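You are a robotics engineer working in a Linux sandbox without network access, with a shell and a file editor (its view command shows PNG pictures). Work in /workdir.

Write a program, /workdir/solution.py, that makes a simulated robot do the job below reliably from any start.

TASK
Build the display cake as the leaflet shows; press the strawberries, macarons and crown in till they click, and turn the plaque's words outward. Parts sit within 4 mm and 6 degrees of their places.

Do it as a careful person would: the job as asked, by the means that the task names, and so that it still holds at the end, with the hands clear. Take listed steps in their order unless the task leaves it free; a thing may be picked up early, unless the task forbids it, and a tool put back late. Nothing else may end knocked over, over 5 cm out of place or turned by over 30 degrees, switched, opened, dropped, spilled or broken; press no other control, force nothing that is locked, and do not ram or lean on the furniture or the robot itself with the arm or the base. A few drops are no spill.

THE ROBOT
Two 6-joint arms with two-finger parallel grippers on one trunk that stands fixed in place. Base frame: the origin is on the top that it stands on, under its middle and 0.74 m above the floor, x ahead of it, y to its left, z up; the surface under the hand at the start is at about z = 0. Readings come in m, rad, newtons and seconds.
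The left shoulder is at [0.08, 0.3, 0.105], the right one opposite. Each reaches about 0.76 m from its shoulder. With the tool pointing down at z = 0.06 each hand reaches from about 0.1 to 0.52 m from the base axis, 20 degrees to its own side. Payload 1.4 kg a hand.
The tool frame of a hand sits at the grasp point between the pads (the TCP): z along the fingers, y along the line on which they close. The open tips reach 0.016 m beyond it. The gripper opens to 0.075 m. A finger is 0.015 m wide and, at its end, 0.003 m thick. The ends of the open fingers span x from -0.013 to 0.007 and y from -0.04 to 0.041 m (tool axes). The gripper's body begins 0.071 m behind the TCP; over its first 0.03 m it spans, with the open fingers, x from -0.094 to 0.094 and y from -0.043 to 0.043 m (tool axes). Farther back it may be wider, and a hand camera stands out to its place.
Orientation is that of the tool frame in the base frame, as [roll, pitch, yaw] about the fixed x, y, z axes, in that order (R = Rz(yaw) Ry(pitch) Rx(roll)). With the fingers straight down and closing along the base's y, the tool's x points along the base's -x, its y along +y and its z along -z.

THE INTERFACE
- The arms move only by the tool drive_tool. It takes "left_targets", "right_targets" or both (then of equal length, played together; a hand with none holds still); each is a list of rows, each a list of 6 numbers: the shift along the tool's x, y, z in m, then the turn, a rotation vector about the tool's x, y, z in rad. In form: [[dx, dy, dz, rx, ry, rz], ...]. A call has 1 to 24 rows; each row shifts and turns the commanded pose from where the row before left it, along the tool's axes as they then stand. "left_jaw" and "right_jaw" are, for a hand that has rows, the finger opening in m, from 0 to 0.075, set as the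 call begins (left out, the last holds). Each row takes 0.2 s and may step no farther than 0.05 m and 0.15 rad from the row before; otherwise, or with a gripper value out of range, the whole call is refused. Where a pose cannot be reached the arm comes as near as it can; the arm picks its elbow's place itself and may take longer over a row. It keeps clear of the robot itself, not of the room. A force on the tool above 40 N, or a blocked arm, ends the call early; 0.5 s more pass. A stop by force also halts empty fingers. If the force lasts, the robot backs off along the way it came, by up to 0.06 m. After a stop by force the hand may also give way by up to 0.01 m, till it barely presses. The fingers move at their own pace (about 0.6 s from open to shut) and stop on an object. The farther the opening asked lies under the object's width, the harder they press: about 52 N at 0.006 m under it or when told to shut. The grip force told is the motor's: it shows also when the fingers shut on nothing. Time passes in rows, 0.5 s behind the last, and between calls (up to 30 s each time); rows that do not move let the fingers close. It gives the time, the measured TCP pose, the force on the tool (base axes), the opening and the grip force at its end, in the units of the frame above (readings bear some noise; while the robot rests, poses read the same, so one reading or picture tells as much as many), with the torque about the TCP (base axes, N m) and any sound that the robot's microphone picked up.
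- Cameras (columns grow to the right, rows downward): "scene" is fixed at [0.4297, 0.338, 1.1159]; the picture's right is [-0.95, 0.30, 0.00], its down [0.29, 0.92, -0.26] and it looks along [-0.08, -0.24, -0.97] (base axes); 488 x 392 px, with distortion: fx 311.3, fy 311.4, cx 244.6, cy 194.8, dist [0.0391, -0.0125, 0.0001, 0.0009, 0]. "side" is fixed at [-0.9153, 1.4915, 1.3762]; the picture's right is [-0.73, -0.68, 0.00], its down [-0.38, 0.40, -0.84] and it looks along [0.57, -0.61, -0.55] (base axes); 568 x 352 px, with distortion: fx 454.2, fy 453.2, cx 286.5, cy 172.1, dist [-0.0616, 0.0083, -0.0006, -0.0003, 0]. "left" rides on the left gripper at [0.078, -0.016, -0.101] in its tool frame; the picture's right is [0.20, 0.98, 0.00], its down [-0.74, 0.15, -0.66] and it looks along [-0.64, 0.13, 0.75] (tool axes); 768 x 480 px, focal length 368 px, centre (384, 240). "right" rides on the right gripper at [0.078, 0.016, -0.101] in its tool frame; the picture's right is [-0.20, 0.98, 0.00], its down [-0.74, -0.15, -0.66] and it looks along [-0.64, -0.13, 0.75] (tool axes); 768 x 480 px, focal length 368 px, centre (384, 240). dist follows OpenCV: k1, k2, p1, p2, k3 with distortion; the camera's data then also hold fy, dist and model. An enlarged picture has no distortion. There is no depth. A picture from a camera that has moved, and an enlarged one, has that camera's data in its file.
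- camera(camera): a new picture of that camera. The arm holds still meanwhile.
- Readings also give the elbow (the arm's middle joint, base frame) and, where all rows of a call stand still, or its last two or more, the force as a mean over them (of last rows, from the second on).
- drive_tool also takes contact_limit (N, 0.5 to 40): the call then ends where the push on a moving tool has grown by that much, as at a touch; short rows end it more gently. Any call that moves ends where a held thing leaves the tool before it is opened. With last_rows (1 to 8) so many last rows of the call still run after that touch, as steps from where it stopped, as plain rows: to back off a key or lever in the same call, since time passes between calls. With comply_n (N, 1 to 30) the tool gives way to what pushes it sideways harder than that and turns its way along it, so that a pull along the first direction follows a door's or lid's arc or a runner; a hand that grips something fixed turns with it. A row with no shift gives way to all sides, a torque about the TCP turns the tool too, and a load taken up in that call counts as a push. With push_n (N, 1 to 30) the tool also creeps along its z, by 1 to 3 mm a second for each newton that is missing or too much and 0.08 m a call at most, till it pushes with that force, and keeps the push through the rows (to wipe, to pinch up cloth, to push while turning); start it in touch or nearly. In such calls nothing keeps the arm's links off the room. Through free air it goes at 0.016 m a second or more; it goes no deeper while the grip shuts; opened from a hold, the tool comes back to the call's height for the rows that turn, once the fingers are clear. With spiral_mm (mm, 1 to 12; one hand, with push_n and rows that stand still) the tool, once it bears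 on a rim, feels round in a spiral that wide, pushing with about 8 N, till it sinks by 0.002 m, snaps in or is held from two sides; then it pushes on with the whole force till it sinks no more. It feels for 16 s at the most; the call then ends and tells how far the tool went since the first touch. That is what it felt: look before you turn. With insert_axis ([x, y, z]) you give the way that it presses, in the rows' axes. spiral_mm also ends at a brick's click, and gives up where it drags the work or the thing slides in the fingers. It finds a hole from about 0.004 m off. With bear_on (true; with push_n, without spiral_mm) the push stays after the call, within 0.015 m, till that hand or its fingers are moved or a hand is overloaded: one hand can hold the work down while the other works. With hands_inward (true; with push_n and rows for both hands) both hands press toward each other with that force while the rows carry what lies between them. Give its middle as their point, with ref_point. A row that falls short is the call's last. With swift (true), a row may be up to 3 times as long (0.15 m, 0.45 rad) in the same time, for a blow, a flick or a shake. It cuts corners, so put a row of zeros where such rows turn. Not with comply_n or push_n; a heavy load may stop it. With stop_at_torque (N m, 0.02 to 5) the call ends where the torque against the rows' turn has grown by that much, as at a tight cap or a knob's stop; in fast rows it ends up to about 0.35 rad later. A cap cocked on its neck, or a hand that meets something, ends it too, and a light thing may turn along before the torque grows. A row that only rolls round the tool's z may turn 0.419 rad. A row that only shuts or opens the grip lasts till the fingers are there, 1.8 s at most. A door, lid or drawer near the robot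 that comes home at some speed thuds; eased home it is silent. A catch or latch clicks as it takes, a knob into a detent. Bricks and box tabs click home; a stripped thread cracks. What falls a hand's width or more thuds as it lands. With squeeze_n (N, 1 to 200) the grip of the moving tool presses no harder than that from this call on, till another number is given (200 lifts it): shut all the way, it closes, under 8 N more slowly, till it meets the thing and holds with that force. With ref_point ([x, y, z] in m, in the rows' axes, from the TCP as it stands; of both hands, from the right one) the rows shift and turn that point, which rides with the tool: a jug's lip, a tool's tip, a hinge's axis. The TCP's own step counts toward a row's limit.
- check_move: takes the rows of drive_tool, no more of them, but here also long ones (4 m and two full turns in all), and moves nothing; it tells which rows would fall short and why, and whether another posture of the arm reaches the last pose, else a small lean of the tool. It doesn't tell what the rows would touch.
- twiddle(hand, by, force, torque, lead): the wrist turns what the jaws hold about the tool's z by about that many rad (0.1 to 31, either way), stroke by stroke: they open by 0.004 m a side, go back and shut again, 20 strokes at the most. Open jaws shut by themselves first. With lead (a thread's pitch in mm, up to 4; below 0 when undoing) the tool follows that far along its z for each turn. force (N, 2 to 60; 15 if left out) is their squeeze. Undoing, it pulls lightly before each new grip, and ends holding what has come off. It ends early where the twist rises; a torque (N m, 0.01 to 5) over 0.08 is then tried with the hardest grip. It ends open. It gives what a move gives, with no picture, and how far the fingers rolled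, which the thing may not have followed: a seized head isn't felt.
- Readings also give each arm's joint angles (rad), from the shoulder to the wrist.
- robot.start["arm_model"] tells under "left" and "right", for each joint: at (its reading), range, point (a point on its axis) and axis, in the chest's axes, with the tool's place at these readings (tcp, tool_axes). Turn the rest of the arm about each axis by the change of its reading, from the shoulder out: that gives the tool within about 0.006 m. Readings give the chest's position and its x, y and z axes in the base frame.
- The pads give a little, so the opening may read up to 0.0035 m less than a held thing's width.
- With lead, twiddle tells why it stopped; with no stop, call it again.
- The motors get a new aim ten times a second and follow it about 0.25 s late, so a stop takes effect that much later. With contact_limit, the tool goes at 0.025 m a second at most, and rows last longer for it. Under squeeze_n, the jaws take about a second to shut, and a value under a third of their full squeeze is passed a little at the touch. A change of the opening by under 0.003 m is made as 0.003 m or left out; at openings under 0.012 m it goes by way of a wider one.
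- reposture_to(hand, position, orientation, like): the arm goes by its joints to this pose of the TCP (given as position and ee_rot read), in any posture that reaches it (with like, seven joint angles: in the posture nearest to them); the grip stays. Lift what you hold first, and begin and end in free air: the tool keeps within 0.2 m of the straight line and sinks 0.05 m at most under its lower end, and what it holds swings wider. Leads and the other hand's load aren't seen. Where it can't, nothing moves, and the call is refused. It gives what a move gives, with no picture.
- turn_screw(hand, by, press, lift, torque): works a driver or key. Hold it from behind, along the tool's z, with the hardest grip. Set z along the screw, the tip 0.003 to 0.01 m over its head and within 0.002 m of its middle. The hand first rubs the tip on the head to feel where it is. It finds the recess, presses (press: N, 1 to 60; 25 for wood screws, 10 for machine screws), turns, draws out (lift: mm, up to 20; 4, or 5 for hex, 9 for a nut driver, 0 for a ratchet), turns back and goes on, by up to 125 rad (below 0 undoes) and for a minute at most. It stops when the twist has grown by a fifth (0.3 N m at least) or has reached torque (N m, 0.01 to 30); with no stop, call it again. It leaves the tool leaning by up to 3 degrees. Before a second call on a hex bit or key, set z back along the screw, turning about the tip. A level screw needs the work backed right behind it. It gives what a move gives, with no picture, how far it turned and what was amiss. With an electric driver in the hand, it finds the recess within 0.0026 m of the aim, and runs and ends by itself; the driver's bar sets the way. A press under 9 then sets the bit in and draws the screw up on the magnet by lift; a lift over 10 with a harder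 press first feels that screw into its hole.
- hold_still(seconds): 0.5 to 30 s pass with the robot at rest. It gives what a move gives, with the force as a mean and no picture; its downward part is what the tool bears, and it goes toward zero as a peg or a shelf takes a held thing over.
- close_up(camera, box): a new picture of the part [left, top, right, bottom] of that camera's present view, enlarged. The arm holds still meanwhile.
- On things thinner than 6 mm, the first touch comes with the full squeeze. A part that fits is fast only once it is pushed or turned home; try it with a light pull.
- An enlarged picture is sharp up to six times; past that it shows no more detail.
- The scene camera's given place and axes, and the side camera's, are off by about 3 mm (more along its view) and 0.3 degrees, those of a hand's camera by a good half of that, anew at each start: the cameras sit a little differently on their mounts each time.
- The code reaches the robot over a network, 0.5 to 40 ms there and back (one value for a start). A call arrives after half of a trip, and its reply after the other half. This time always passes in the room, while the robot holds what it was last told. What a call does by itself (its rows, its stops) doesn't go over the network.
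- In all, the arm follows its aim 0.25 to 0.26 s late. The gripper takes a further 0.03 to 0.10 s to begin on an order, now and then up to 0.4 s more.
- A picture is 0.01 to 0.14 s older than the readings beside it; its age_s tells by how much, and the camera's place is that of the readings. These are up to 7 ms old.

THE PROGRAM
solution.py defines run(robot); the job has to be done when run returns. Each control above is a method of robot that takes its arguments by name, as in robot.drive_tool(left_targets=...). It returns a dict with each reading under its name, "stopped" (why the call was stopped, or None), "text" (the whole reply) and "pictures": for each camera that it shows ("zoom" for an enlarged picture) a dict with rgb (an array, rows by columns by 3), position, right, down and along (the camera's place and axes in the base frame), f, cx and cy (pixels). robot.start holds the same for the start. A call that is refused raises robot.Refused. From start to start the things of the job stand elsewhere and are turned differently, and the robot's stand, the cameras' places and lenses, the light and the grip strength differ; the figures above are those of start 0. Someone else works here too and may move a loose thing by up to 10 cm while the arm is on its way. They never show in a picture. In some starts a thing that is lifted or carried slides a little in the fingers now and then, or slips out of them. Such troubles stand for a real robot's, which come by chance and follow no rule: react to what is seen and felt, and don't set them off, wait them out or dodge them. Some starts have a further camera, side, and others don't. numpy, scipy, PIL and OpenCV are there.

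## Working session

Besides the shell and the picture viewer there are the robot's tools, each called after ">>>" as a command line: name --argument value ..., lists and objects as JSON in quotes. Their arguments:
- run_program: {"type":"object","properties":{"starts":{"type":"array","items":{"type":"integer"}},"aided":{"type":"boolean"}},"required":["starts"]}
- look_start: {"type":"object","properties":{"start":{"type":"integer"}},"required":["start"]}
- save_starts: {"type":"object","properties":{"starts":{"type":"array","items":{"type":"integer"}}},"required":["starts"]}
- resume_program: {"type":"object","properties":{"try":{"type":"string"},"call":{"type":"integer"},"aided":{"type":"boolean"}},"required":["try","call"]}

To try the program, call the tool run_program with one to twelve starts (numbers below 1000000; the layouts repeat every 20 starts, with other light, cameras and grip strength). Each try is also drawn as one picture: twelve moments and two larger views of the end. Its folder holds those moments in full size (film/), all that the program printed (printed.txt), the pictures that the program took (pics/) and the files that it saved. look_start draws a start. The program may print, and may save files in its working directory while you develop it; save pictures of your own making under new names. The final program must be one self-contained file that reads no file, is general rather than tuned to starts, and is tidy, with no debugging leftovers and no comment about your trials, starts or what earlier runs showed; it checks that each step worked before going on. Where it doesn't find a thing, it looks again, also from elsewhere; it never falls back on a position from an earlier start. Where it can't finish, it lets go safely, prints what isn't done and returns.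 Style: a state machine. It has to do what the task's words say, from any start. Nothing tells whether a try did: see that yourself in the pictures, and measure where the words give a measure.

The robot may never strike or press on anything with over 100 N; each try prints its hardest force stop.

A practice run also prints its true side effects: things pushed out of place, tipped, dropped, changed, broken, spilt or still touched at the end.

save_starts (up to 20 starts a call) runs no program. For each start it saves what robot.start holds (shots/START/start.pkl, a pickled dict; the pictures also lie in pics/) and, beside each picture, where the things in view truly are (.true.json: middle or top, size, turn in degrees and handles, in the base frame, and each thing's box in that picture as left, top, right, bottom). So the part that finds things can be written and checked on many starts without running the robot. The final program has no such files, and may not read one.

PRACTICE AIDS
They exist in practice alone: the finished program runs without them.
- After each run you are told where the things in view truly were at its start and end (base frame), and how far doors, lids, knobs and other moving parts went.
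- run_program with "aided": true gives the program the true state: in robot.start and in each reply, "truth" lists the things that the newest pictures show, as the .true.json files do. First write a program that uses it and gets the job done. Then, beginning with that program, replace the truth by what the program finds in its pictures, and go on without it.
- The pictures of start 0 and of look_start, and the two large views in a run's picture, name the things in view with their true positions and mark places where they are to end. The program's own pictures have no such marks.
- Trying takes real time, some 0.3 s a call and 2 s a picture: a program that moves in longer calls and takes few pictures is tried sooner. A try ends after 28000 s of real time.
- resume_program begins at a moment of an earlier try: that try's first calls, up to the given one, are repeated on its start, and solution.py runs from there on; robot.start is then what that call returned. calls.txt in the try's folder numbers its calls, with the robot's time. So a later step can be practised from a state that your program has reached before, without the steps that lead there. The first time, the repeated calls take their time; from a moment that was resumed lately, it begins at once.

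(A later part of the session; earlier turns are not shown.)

View /workdir/view/a.png

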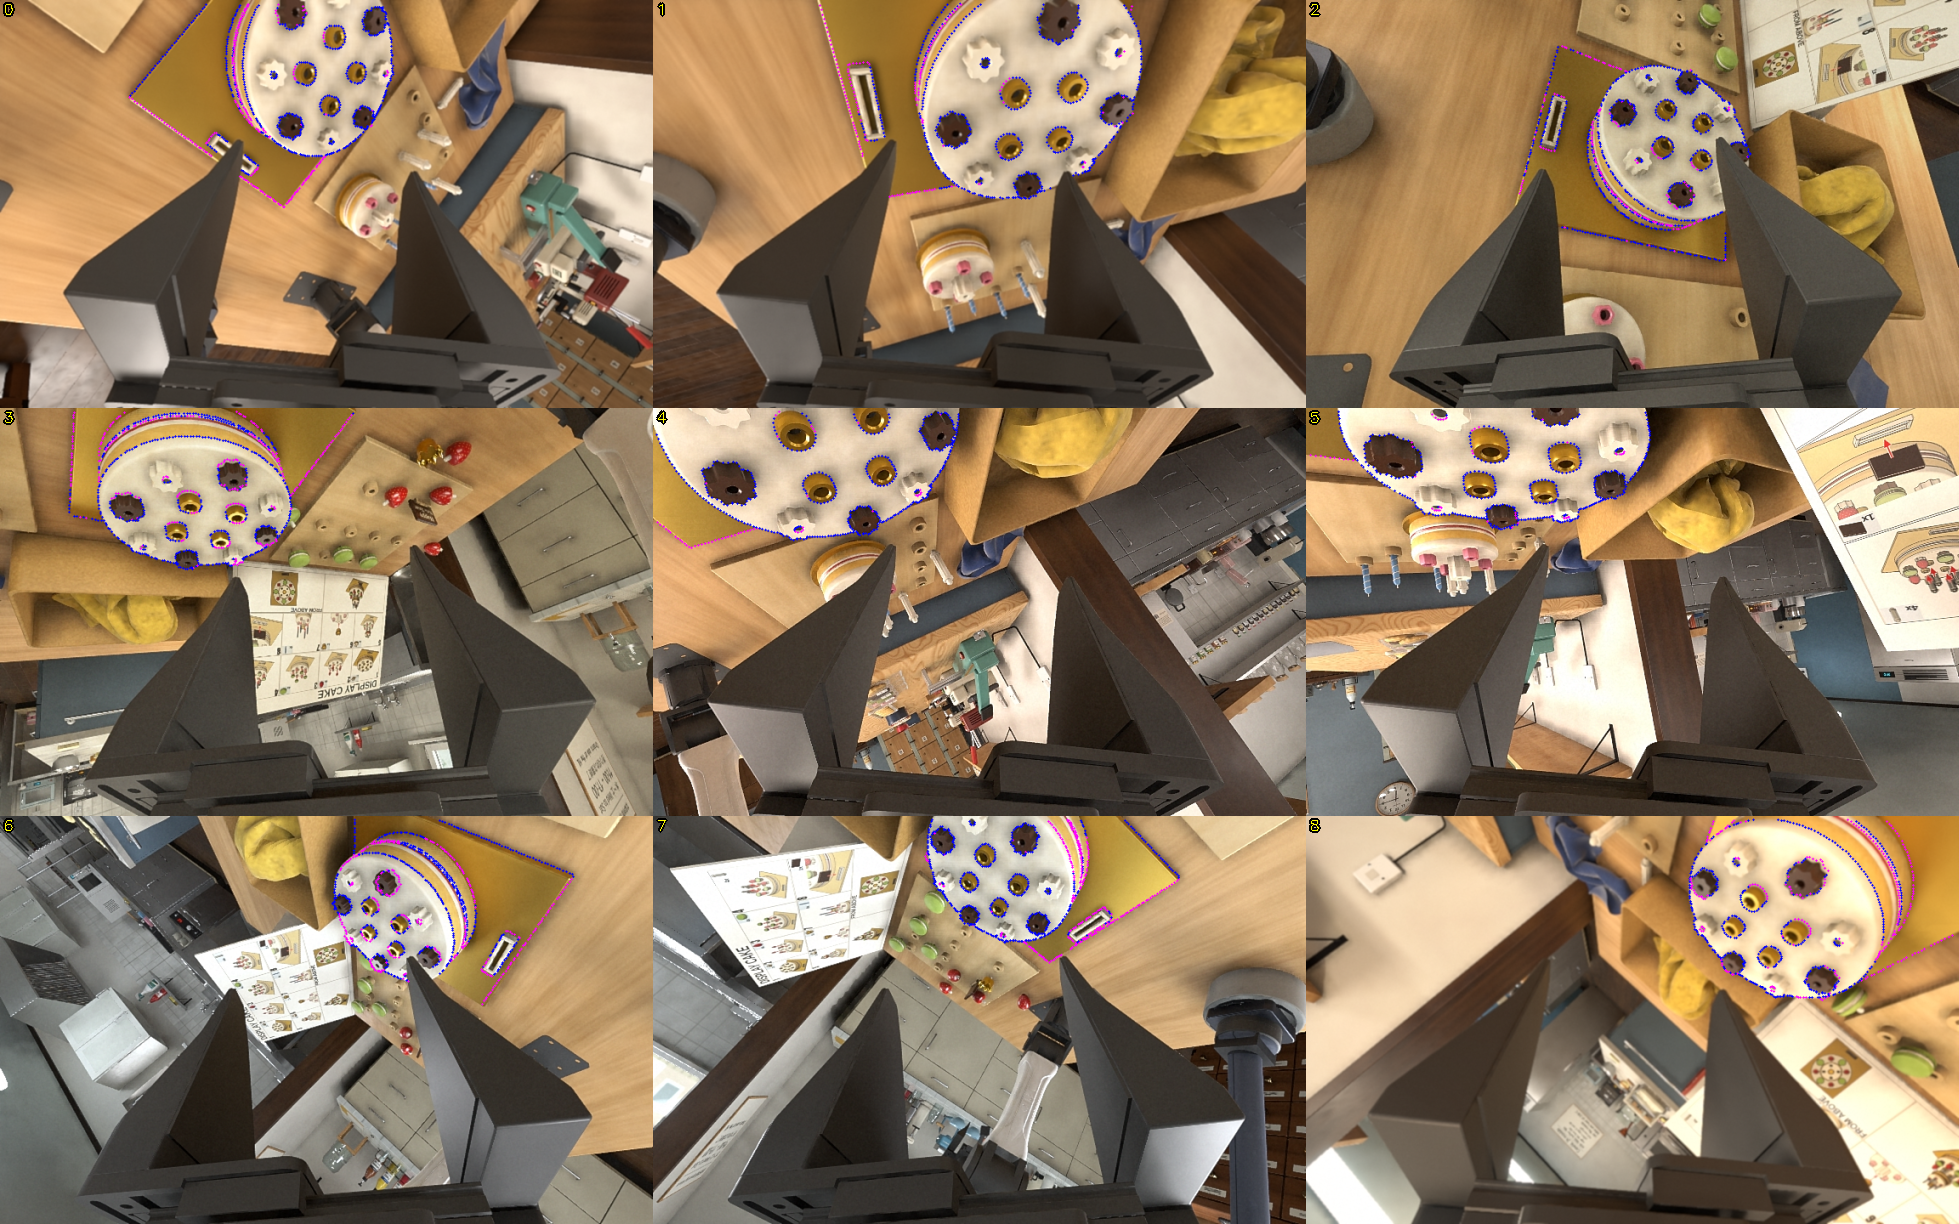

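```bash
cd /workdir; ls; wc -l src/* dev/*.py; cat src/a_geometry.py
```

```text
dev
pics
runs
shots
solution.py
src
start0
view
  209 src/a_geometry.py
  114 src/b_shapes.py
  228 src/c_vision.py
   17 dev/base0.py
   23 dev/bot.py
   54 dev/collect1.py
   39 dev/collect2.py
   69 dev/k0.py
   18 dev/lib.py
   16 dev/mont.py
   31 dev/t1.py
   20 dev/t2.py
   14 dev/t3.py
   22 dev/t4.py
    7 dev/t5.py
   17 dev/t6.py
  898 total
import cv2
import numpy as np
from scipy import ndimage
from scipy.optimize import least_squares
from scipy.spatial import ConvexHull
from scipy.spatial.transform import Rotation

# ---------------------------------------------------------------- geometry

UP = np.array([0.0, 0.0, 1.0])
HANDS = ("left", "right")
SIDE = {"left": 1.0, "right": -1.0}
OTHER = {"left": "right", "right": "left"}


def rot(axis, angle):
    """Rotation matrices about a coordinate axis; angle may be an array."""
    angle = np.asarray(angle, float)
    i, j = (axis + 1) % 3, (axis + 2) % 3
    R = np.zeros(angle.shape + (3, 3))
    R[..., axis, axis] = 1
    R[..., i, i] = R[..., j, j] = np.cos(angle)
    R[..., j, i] = np.sin(angle)
    R[..., i, j] = -np.sin(angle)
    return R


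def frame(R=np.eye(3), p=np.zeros(3)):
    R, p = np.asarray(R, float), np.asarray(p, float)
    T = np.zeros(np.broadcast_shapes(R.shape[:-2], p.shape[:-1]) + (4, 4))
    T[..., :3, :3], T[..., :3, 3], T[..., 3, 3] = R, p, 1
    return T


def inverse(T):
    Rt = np.swapaxes(T[..., :3, :3], -1, -2)
    return frame(Rt, -(Rt @ T[..., :3, 3:])[..., 0])


def apply(T, points):
    """Points (n, 3) or one point, carried by one pose or by a stack of poses."""
    points = np.asarray(points, float)
    if points.ndim == 1:
        return T[..., :3, :3] @ points + T[..., :3, 3]
    return points @ np.swapaxes(T[..., :3, :3], -1, -2) + T[..., None, :3, 3]


def shifted(T, step):
    """Poses moved by a step given in base axes."""
    T = T.copy()
    T[..., :3, 3] += step
    return T


def unit(v):
    v = np.asarray(v, float)
    return v / np.maximum(np.linalg.norm(v, axis=-1, keepdims=True), 1e-12)


def turn(rotvec):
    return Rotation.from_rotvec(np.array(rotvec, float)).as_matrix()


def rotvec(R):
    return Rotation.from_matrix(R).as_rotvec()


def angle_between(a, b):
    return np.arccos(np.clip(np.sum(unit(a) * unit(b), axis=-1), -1, 1))


def swing(a, b):
    """The smallest rotation that takes direction a to direction b."""
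    axis = np.cross(a, b)
    if np.linalg.norm(axis) < 1e-9:
        axis = np.cross(a, [0.6, 0.8, 0.01])
    return turn(unit(axis) * angle_between(a, b))


def axis_frame(position, axis):
    return frame(swing(UP, axis), position)


def nudged(T, x):
    """A pose shifted by x[:3] and turned about its own origin by x[3:], both in outer axes."""
    return frame(turn(x[3:6]) @ T[:3, :3], T[:3, 3] + x[:3])


def difference(A, B):
    """The six numbers that nudge pose B onto pose A."""
    return np.r_[A[:3, 3] - B[:3, 3], rotvec(A[:3, :3] @ B[:3, :3].T)]


def yaw_of(T):
    return np.arctan2(T[1, 0], T[0, 0])


def ring(radius, count, start=0.0, z=0.0):
    a = start + 2 * np.pi * np.arange(count) / count
    return np.c_[radius * np.cos(a), radius * np.sin(a), np.full(count, z)]


# ---------------------------------------------------------------- kinematics
# Joint vectors are (yaw, shoulder, elbow, wrist pitch, wrist yaw, roll), alike for both arms.

UPPER_ARM, FOREARM, WRIST_LINK = 0.264, np.array([0.245, 0.0, 0.06]), 0.074
WRIST_IN_TOOL = np.array([-0.044, 0.0, -0.1663])
TOOL_AT_ZERO = np.array([[0.0, 0, 1], [0, 1, 0], [-1, 0, 0]])
JOINT_LOW = np.array([-2.2, -1.535, 0.035, -1.535, -1.535, -2.059])
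JOINT_HIGH = np.array([2.2, 2.059, 3.054, 1.535, 1.535, 2.059])


def arm_base(hand):
    return np.array([0.06, 0.3 * SIDE[hand], 0.105])


def link_frames(hand, q):
    """Frames of the upper arm, the forearm, the wrist link and the tool."""
    q = np.asarray(q, float)
    yaw = rot(2, q[..., 0])
    upper = frame(yaw @ rot(1, q[..., 1]), arm_base(hand) + yaw @ [0.02, 0, 0])
    fore = frame(yaw @ rot(1, q[..., 1] + q[..., 2] - np.pi / 2), apply(upper, [0, 0, UPPER_ARM]))
    wrist = frame(fore[..., :3, :3] @ rot(1, q[..., 3]), apply(fore, FOREARM))
    R = wrist[..., :3, :3] @ rot(2, q[..., 4]) @ rot(0, q[..., 5]) @ TOOL_AT_ZERO
    return upper, fore, wrist, frame(R, apply(wrist, [WRIST_LINK, 0, 0]) - R @ WRIST_IN_TOOL)


def forward(hand, q):
    return link_frames(hand, q)[3]


def joints_for(hand, T):
    """Joint vectors for tool poses; NaN where the pose is out of reach."""
    R = T[..., :3, :3]
    w = T[..., :3, 3] + R @ WRIST_IN_TOOL - arm_base(hand)
    yaw = np.arctan2(w[..., 1], w[..., 0])
    M = rot(2, -yaw) @ R @ TOOL_AT_ZERO.T
    pitch = np.arctan2(-M[..., 2, 0], M[..., 0, 0])
    r = np.hypot(w[..., 0], w[..., 1]) - 0.02 - WRIST_LINK * np.cos(pitch)
    z = w[..., 2] + WRIST_LINK * np.sin(pitch)
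    chord = np.linalg.norm(FOREARM)
    c = (r * r + z * z - UPPER_ARM ** 2 - chord ** 2) / (2 * UPPER_ARM * chord)
    bend = np.arccos(np.where(np.abs(c) < 1, c, np.nan))
    shoulder = np.arctan2(r, z) - np.arctan2(chord * np.sin(bend), UPPER_ARM + chord * np.cos(bend))
    elbow = bend + np.arctan2(FOREARM[2], FOREARM[0])
    return np.stack([yaw, shoulder, elbow, pitch - shoulder - elbow + np.pi / 2,
                     np.arcsin(np.clip(M[..., 1, 0], -1, 1)), np.arctan2(-M[..., 1, 2], M[..., 1, 1])], -1)


def joint_room(q):
    """The least distance (rad) from a joint's end, a stretched elbow or the wrist's singularity."""
    room = np.minimum(q - JOINT_LOW, JOINT_HIGH - q)
    room[..., 2] = np.minimum(room[..., 2], q[..., 2] - 0.5)
    room[..., 4] -= 0.2
    return np.nan_to_num(room.min(-1), nan=-1.0)


def read_joints(reply, hand):
    j, s = reply[hand + "_joint angles"], SIDE[hand]
    return np.array([-s * j[0], j[1], j[3], j[4], s * (j[5] - np.pi / 2), -s * j[6]])


def read_tool(reply, hand):
    return frame(Rotation.from_euler("xyz", reply[hand + "_ee_rot"]).as_matrix(), reply[hand + "_position"])


# ---------------------------------------------------------------- the robot's shape, as spheres

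# Along the finger: z, least x, most x, thickness.
FINGER_OUTLINE = np.array([[15.5, -5, 7, 3], [0, -17, 7, 5], [-10, -25, 7, 7], [-20, -34, 7, 11], [-30, -44, 7, 15],
                           [-40, -56, 7, 20], [-50, -76, 8, 25], [-56, -95, 8, 28], [-71, -95, 8, 28]]) / 1000


def finger_spheres():
    """Spheres (x, y, z, radius) filling one finger whose pad is the plane y = 0."""
    spheres = []
    for z in np.array([14, 11, 7.5, 3.5, -1, -6, -12, -19, -27, -36, -46, -60]) / 1000:
        low, high, thick = (np.interp(-z, -FINGER_OUTLINE[:, 0], FINGER_OUTLINE[:, k]) for k in (1, 2, 3))
        r = thick / 2
        count = int(np.clip(np.ceil((high - low - thick) / max(1.3 * thick, 0.005)) + 1, 3, 5))
        spheres += [(x, r, z, r * 1.1) for x in np.linspace(low + r, high - r, count)]
    return np.array(spheres)


FINGER = finger_spheres()
PALM = np.array([(x, y, -0.078, 0.016) for x in (-0.081, -0.056, -0.031, -0.005) for y in (-0.03, 0, 0.03)]
                + [(-0.044, 0, z, 0.033) for z in (-0.103, -0.135, -0.166)] + [(-0.078, 0, -0.098, 0.02)])


def hand_spheres(hand, opening):
    y = -0.016 * SIDE[hand]
    stalk = [(x, y * (x + 0.044) / 0.129, -0.122 + 0.11 * x, 0.009) for x in (-0.005, 0.012, 0.029, 0.046, 0.063)]
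    finger = FINGER + [0, opening / 2, 0, 0]
    return np.vstack([finger, finger * [1, -1, 1, 1], PALM, stalk, [(0.085, 1.1 * y, -0.11, 0.019)]])


LINK_SPHERES = (np.array([(0, 0, z, r) for z, r in ((0.09, 0.04), (0.15, 0.04), (0.21, 0.045), (0.264, 0.052))]),
                np.array([(x, 0, 0.06, r) for x, r in ((0.02, 0.048), (0.08, 0.04), (0.135, 0.036), (0.19, 0.036),
                                                      (0.245, 0.042))]),
                np.array([(0.03, 0, 0.035, 0.035), (0.074, 0, 0.05, 0.042)]))


def arm_spheres(hand, q, opening, load=None):
    """Centres (..., n, 3) and radii of the hand, its load and, last, the links."""
    frames = link_frames(hand, q)
    carried = hand_spheres(hand, opening) if load is None else np.vstack([hand_spheres(hand, opening), load])
    groups = [(frames[3], carried)] + list(zip(frames, LINK_SPHERES))
    return (np.concatenate([apply(T, s[:, :3]) for T, s in groups], -2),
            np.concatenate([s[:, 3] for _, s in groups]))
```

```bash
cd /workdir; cat src/b_shapes.py src/c_vision.py
```

```text
# ---------------------------------------------------------------- shapes of the things
# A shape is a list of convex pieces, each of one colour. Dimensions are in millimetres here.

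COLOURS = ("white", "red", "green", "blue", "pink", "brown", "gold", "sponge", "wood", "dark", "other")
WHITE, RED, GREEN, BLUE, PINK, BROWN, GOLD, SPONGE, WOOD, DARK, UNKNOWN = range(len(COLOURS))


class Shape:
    """Convex pieces, with what is needed to cast rays at them and to trace their outlines."""

    def __init__(self, pieces, spacing=0.0015):
        self.pieces, edges = [], []
        for index, (points, colour) in enumerate(pieces):
            points = np.asarray(points, float) / 1000
            hull = ConvexHull(points)
            planes = hull.equations[np.unique(hull.equations.round(6), axis=0, return_index=True)[1]]
            centre = points.mean(0)
            self.pieces.append((points, planes, centre, np.linalg.norm(points - centre, axis=1).max(), colour))
            face, corner = np.nonzero(hull.neighbors > np.arange(len(hull.simplices))[:, None])
            n1, n2 = hull.equations[face, :3], hull.equations[hull.neighbors[face, corner], :3]
            a, b = (points[hull.simplices[face, (corner + k) % 3]] for k in (1, 2))
            for i in np.nonzero(np.sum(n1 * n2, 1) < 1 - 1e-7)[0]:
                count = int(np.ceil(np.linalg.norm(b[i] - a[i]) / spacing))
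                step = (b[i] - a[i]) / count
                edges += [np.r_[a[i] + (k + 0.5) * step, step, n1[i], n2[i], index] for k in range(count)]
        edges = np.array(edges)
        self.edge_at, self.edge_step, self.edge_n1, self.edge_n2 = (edges[:, k:k + 3] for k in (0, 3, 6, 9))
        self.edge_piece = edges[:, 12].astype(int)
        self.colours = np.array([piece[4] for piece in self.pieces])
        self.points = np.vstack([piece[0] for piece in self.pieces])
        self.centre = (self.points.min(0) + self.points.max(0)) / 2
        self.radius = np.linalg.norm(self.points - self.centre, axis=1).max()

    def cast(self, origin, directions):
        """For unit rays in the shape's frame: the distance to the first piece met, and its index."""
        nearest, which = np.full(len(directions), np.inf), np.full(len(directions), -1)
        for index, (_, planes, centre, radius, _) in enumerate(self.pieces):
            offset = centre - origin
            rays = np.nonzero((directions @ offset) ** 2 > offset @ offset - radius ** 2)[0]
            if not len(rays):
                continue
            slope = directions[rays] @ planes[:, :3].T
            t = -(planes[:, :3] @ origin + planes[:, 3]) / np.where(np.abs(slope) < 1e-9, 1e-9, slope)
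            enter, leave = np.where(slope < 0, t, -np.inf).max(1), np.where(slope >= 0, t, np.inf).min(1)
            hit = (enter < leave) & (enter > 0) & (enter < nearest[rays])
            nearest[rays[hit]], which[rays[hit]] = enter[hit], index
        return nearest, which


def lathe(profile, sides=24, at=(0, 0)):
    """Corner points of a solid of revolution, from (radius, z) pairs."""
    grow = np.pi / sides / np.sin(np.pi / sides)
    return np.vstack([ring(r * grow, sides, 0, z) for r, z in profile]) + [at[0], at[1], 0]


def drum(radius, low, high, sides=24, at=(0, 0)):
    return lathe([(radius, low), (radius, high)], sides, at)


def prism(radius, sides, start, low, high, at=(0, 0)):
    return np.vstack([ring(radius, sides, start, z) for z in (low, high)]) + [at[0], at[1], 0]


def block(x, y, z):
    return np.array([(a, b, c) for a in x for b in y for c in z], float)


def rosette(radius, low, high, colour, at=(0, 0)):
    return [(prism(radius, 4, start, low, high, at), colour) for start in (0, np.pi / 4)]


def hole(radius, z, at=(0, 0)):
    return drum(radius, z - 0.5, z + 0.02, 16, at), DARK


def cake_pieces(g):
    pieces = [(block((g['near'], g['far']), (-120, 120), (0, g['board'])), GOLD),
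              (drum(g['rs'], g['board'], g['ice'], 64), SPONGE),
              (lathe([(g['R'], g['ice']), (g['R'], g['top'] - g['bev']), (g['R'] - g['bev'], g['top'])], 64), WHITE),
              (drum(g['rs'] + 0.3, g['jam'] - g['cw'], g['jam'] + g['cw'], 64), WHITE),
              (drum(g['rs'] + 0.5, g['jam'] - g['jw'], g['jam'] + g['jw'], 64), RED)]
    for at in ring(g['rc'], 4):
        pieces += rosette(g['star'], g['top'], g['H'], BROWN, at)
    for at in ring(g['rw'], 4, np.pi / 4):
        pieces += rosette(g['star'], g['top'], g['H'], WHITE, at) + [hole(g['hole'], g['H'] - 0.5, at)]
        pieces[-1] = hole(g['hole'], g['H'], at)
    for at in ring(g['rg'], 4, np.pi / 4):
        pieces.append((drum(g['sock'], g['top'], g['Hg'], 24, at), GOLD))
    pieces.append((block((g['hx'] - g['hw'], g['hx'] + g['hw']), (-g['hl'], g['hl']), (g['board'], g['hh'])), WHITE))
    return pieces


G0 = dict(near=-160, far=110, board=6, rs=99, R=100, ice=57, top=65, bev=2, jam=32, cw=5, jw=1.5, rc=77, rw=77, star=14, H=78,
          hole=3.3, rg=36, sock=11, Hg=75, hx=-143, hw=8.5, hl=34, hh=18)
CAKE = Shape(cake_pieces(G0), 0.003)


def finger_shape():
    pieces = []
    for rows in (FINGER_OUTLINE[:4], FINGER_OUTLINE[3:6], FINGER_OUTLINE[5:7], FINGER_OUTLINE[6:]):
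        pieces.append((np.vstack([block((low, high), (0, thick), (z,)) for z, low, high, thick in rows * 1000]), DARK))
    return pieces


FINGER_SHAPES = (Shape(finger_shape(), 0.003), Shape([(p * [1, -1, 1], c) for p, c in finger_shape()], 0.003))
PALM_SHAPE = Shape([(block((-95, 9), (-66, 66), (-90, -64)), DARK), (drum(30, -200, -90, 12, (-44, 0)), DARK)], 0.02)


def hand_bodies(tool, opening):
    """The hand as (shape, pose) pairs."""
    return [(shape, tool @ frame(p=[0, sign * opening / 2, 0])) for shape, sign in zip(FINGER_SHAPES, (1, -1))] + [
        (PALM_SHAPE, tool)]


# ---------------------------------------------------------------- pictures

# Typical looks: colour, weight, then the mean and the spread of
# (log red/green, log blue/green, log brightness), all relative to white icing.
LOOKS = [
    (WHITE, 1.0, (0.02, -0.04, -0.15), (0.05, 0.08, 0.3)),
    (RED, 1.0, (1.4, 0.1, -0.8), (0.5, 0.2, 0.4)),
    (GREEN, 1.0, (-0.12, -0.6, -0.5), (0.07, 0.15, 0.35)),
    (BLUE, 1.0, (-0.4, 0.3, -0.6), (0.12, 0.12, 0.3)),
    (PINK, 1.0, (0.65, 0.25, -0.5), (0.15, 0.1, 0.3)),
    (BROWN, 1.0, (0.4, -0.08, -1.4), (0.15, 0.1, 0.4)),
    (GOLD, 1.0, (0.25, -1.05, -0.7), (0.12, 0.3, 0.4)),
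    (SPONGE, 1.0, (0.24, -0.65, -0.45), (0.05, 0.12, 0.3)),
    (WOOD, 2.0, (0.23, -0.35, -0.4), (0.08, 0.1, 0.3)),
    (DARK, 1.0, (0.02, 0.0, -1.6), (0.08, 0.1, 0.5)),
    (UNKNOWN, 1.0, (0.0, 0.0, -0.8), (0.6, 0.6, 0.9)),
]


def colour_features(rgb, white):
    c = np.log(np.asarray(rgb, np.float32) / np.float32(white) + np.float32(0.05))
    return np.stack([c[..., 0] - c[..., 1], c[..., 2] - c[..., 1], c.mean(-1)], -1)


def colour_odds(rgb, white):
    """For each pixel, how probable each colour is."""
    features = colour_features(rgb, white)
    odds = np.full(features.shape[:-1] + (len(COLOURS),), 1e-12, np.float32)
    for colour, weight, mean, spread in LOOKS:
        z = (features - np.float32(mean)) / np.float32(spread)
        odds[..., colour] += weight / np.prod(spread) * np.exp(-0.5 * np.einsum("...k,...k", z, z))
    return odds / odds.sum(-1, keepdims=True)


def camera_pose(picture):
    axes = np.c_[picture["right"], picture["down"], picture["along"]]
    u, _, vt = np.linalg.svd(axes)
    return frame(u @ vt, picture["position"])


def sample(image, pixels):
    """Bilinear values of an image at an (n, m, 2) array of pixels."""
    pixels = np.asarray(pixels, np.float32)
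    return cv2.remap(image, pixels[..., 0], pixels[..., 1], cv2.INTER_LINEAR, borderMode=cv2.BORDER_REPLICATE)


class View:
    """A picture, the pose of its camera and the robot's own parts that may hide things in it."""

    def __init__(self, picture, pose, white, screens=()):
        self.rgb = np.asarray(picture["rgb"], np.float32)
        self.f, self.centre = picture["f"], np.array([picture["cx"], picture["cy"]]) - 0.5
        self.size = np.array(self.rgb.shape[1::-1])
        self.pose, self.white = pose, white
        self._screens = [(shape, inverse(pose) @ T) for shape, T in screens]
        self._odds = None

    @property
    def screens(self):
        return [(shape, self.pose @ T) for shape, T in self._screens]

    @property
    def eye(self):
        return self.pose[:3, 3]

    @property
    def odds(self):
        if self._odds is None:
            self._odds = colour_odds(cv2.GaussianBlur(self.rgb, (0, 0), 0.7), self.white)
        return self._odds

    def project(self, points):
        local = (points - self.eye) @ self.pose[:3, :3]
        return local[..., :2] / np.maximum(local[..., 2:], 1e-3) * self.f + self.centre

    def rays(self, pixels):
        xy = (np.asarray(pixels, float) - self.centre) / self.f
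        return unit(np.concatenate([xy, np.ones_like(xy[..., :1])], -1)) @ self.pose[:3, :3].T

    def on_level(self, pixels, z):
        rays = self.rays(pixels)
        return self.eye + rays * (z - self.eye[2]) / np.minimum(rays[..., 2:], -1e-3)

    def shows(self, pixels, margin=0):
        return np.all((pixels >= margin) & (pixels <= self.size - 1 - margin), -1)

    def first_hits(self, rays, bodies):
        """For each ray the body, piece and colour that it meets first (-1, -1, UNKNOWN for none), and how far."""
        nearest = np.full(len(rays), np.inf)
        body, piece, colour = np.full(len(rays), -1), np.full(len(rays), -1), np.full(len(rays), UNKNOWN)
        for index, (shape, T) in enumerate(bodies):
            offset = apply(T, shape.centre) - self.eye
            near = np.nonzero((rays @ offset) ** 2 > offset @ offset - shape.radius ** 2)[0]
            if not len(near):
                continue
            t, which = shape.cast(apply(inverse(T), self.eye), rays[near] @ T[:3, :3])
            won = t < nearest[near]
            hit = near[won]
            nearest[hit], body[hit], piece[hit], colour[hit] = t[won], index, which[won], shape.colours[which[won]]
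        return body, piece, colour, nearest

    def hidden(self, points, bodies=()):
        """Whether points lie outside the picture, or behind the robot or the bodies."""
        depth = self.first_hits(unit(points - self.eye), list(bodies) + self.screens)[3]
        return ~self.shows(self.project(points)) | (depth < np.linalg.norm(points - self.eye, axis=1) - 0.001)


def outline(view, shape, pose, others=(), most=500):
    """Visible colour edges of a shape: points in its frame, normals in the picture, colours in and out, lengths."""
    to_eye = apply(inverse(pose), view.eye) - shape.edge_at
    edge = np.nonzero(np.sum(shape.edge_n1 * to_eye, 1) * np.sum(shape.edge_n2 * to_eye, 1) < 0)[0]
    edge = edge[view.shows(view.project(apply(pose, shape.edge_at[edge])), 4)]
    across = np.cross(shape.edge_step[edge], to_eye[edge])
    length = view.f * np.linalg.norm(across, axis=1) / np.sum(to_eye[edge] ** 2, 1)
    pitch = max(length.sum() / most, 2.0)
    chosen = np.diff(np.floor(np.cumsum(length) / pitch), prepend=0) > 0
    edge, across = edge[chosen], unit(across[chosen])
    across *= np.sign(np.sum(across * (shape.edge_n1[edge] + shape.edge_n2[edge]), 1))[:, None]
    across, rays = across @ pose[:3, :3].T, unit(-to_eye[edge]) @ pose[:3, :3].T
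    probes = unit(np.vstack([rays + across * k / view.f for k in (-0.7, 1.5, -3.0, 4.0)]))
    bodies = [(shape, pose)] + list(others) + view.screens
    body, piece, colour, depth = (a.reshape(4, -1) for a in view.first_hits(probes, bodies))
    in_front = (body[1:] > 0) & (depth[1:] < np.linalg.norm(to_eye[edge], axis=1) - 0.003)
    keep = (body[0] == 0) & (piece[0] == shape.edge_piece[edge]) & (colour[0] != colour[1]) & ~in_front.any(0)
    normals = unit((across @ view.pose[:3, :3])[:, :2])
    return shape.edge_at[edge][keep], normals[keep], colour[0][keep], colour[1][keep]


def find_edges(view, pixels, normals, inside, outside, reach):
    """Along each normal, the offset of the best step from the inner to the outer colour, and its strength."""
    if not len(pixels):
        return np.zeros(0), np.zeros(0)
    step = max(0.5, reach / 16)
    half, span = int(round(reach / step)), max(int(round(2.5 / step)), 2)
    along = np.arange(-half - span, half + span + 1) * step
    line = pixels[:, None] + along[:, None] * normals[:, None]
    tangent = normals[:, None, ::-1] * [1, -1]
    rgb = sum(sample(view.rgb, line + k * tangent) for k in (-1, 0, 1)) / 3
    odds = colour_odds(rgb, view.white)
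    rows = np.arange(len(pixels))
    inner, outer = odds[rows, :, inside], odds[rows, :, outside] * (outside != UNKNOWN)[:, None]
    total = np.cumsum(np.pad(inner - 0.5 * outer, ((0, 0), (1, 0))), 1)
    at = np.arange(span, span + 2 * half + 1)
    drop = (total[:, at] - total[:, at - span] - total[:, at + span + 1] + total[:, at + 1]) / span
    best = at[np.argmax(drop * (1 - 0.35 * (along[at] / reach) ** 2), 1)]
    strength = np.clip(drop[rows, best - span], 0, 1)
    window = np.clip(best[:, None] + np.arange(-span, span + 1), 0, len(along) - 1)
    colours = rgb[rows[:, None], window]
    contrast = colours[:, -1] - colours[:, 0]
    slope = np.maximum(np.einsum("nkc,nc->nk", np.diff(colours, axis=1), contrast), 0) ** 2 + 1e-9
    offset = np.sum(slope * (along[window][:, 1:] - step / 2), 1) / slope.sum(1)
    return offset, strength * np.clip(np.linalg.norm(contrast, axis=1) / 15, 0, 1)


class Fit:
    """A pose found in pictures, with its information matrix and the share of the outline that was seen there."""

    def __init__(self, pose, information, share, count):
        self.pose, self.information, self.share, self.count = pose, information, share, count


def fit_pose(views, shape, pose, others=(), reaches=(8, 4, 2.5), prior=None, spread=(0.02,) * 3 + (0.3,) * 3):
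    """Move a pose till the shape's outline lies on the colour edges of the views.

    The pose is drawn to prior (or to where it began) within spread: six deviations, or a weight matrix.
    """
    prior = pose if prior is None else prior
    stiffness = np.diag(1 / np.square(spread)) if np.ndim(spread) == 1 else spread
    information, share, count = np.zeros((6, 6)), 0.0, 0
    for reach in reaches:
        matches = []
        for view in views:
            points, normals, inside, outside = outline(view, shape, pose, others)
            pixels = view.project(apply(pose, points))
            offset, strength = find_edges(view, pixels, normals, inside, outside, reach)
            matches.append((view, points, normals, pixels + offset[:, None] * normals, strength))
        count = sum(len(match[1]) for match in matches)
        if count < 8:
            return Fit(pose, np.zeros((6, 6)), 0.0, count)
        for scale in np.geomspace(reach / 2, max(reach / 5, 0.6), 4):
            information, gradient, seen = np.zeros((6, 6)), np.zeros(6), 0.0
            for view, points, normals, found, strength in matches:
                world = apply(pose, points)
                pixels = view.project(world)
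                error = np.sum((found - pixels) * normals, 1)
                depth = (world - view.eye) @ view.pose[:3, 2]
                pull = np.c_[normals * view.f, -np.sum(normals * (pixels - view.centre), 1)] / depth[:, None]
                pull = pull @ view.pose[:3, :3].T
                J = np.c_[pull, np.cross(world - pose[:3, 3], pull)]
                weight = np.where(strength > 0.15, strength, 0) / (1 + (error / scale) ** 2) ** 2 / (1 + scale ** 2)
                information += J.T @ (J * weight[:, None])
                gradient += J.T @ (weight * error)
                seen += np.sum((strength > 0.25) & (np.abs(error) < 1.5))
            pose = nudged(pose, np.linalg.solve(information + stiffness, gradient + stiffness @ difference(prior, pose)))
            share = seen / count
    return Fit(pose, information, share, count)


def best_shift(view, shape, pose, others=(), reach=60, rolls=(0.0,)):
    """Swing a pose about the camera, by up to reach pixels, to where its colours agree best with the picture."""
    corners = view.project(apply(pose, shape.points))
    low, high = np.maximum(corners.min(0), -reach), np.minimum(corners.max(0), view.size + reach)
    if np.any(high - low < 4):
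        return pose
    pitch = max(np.sqrt(np.prod(high - low) / 6000), 1.0)
    pixels = np.stack(np.meshgrid(*(np.arange(a, b, pitch) for a, b in zip(low, high))), -1).reshape(-1, 2)
    body, _, colour, _ = view.first_hits(view.rays(pixels), [(shape, pose)] + list(others))
    groups = [np.nonzero((body == 0) & (colour == c))[0] for c in set(shape.colours) - {DARK}]
    groups = [g[::max(len(g) // 100, 1)] for g in groups if len(g) > 5]
    if not groups:
        return pose
    weight = np.concatenate([np.full(len(g), min(1, len(g) / 40) / len(g)) for g in groups])
    pixels, colour = pixels[np.concatenate(groups)], colour[np.concatenate(groups)]
    step = max(reach / 15, 1.0)
    odds = ndimage.uniform_filter(view.odds, (int(step) | 1, int(step) | 1, 1))
    shifts = np.stack(np.meshgrid(*[np.arange(-15, 16) * step] * 2), -1).reshape(-1, 2)
    middle, best = pixels.mean(0), (-np.inf, None, None)
    for roll in rolls:
        moved = np.rint(middle + (pixels - middle) @ rot(2, roll)[:2, :2].T + shifts[:, None]).astype(int)
        u, v = np.clip(moved[..., 0], 0, view.size[0] - 1), np.clip(moved[..., 1], 0, view.size[1] - 1)
        score = np.where(view.shows(moved), odds[v, u, colour] + 0.2 * odds[v, u, DARK], 0.2) @ weight
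        if score.max() > best[0]:
            best = (score.max(), shifts[score.argmax()], roll)
    before, after = view.rays(middle), view.rays(middle + best[1])
    R = turn(after * best[2]) @ swing(before, after)
    return frame(R, view.eye - R @ view.eye) @ pose
```

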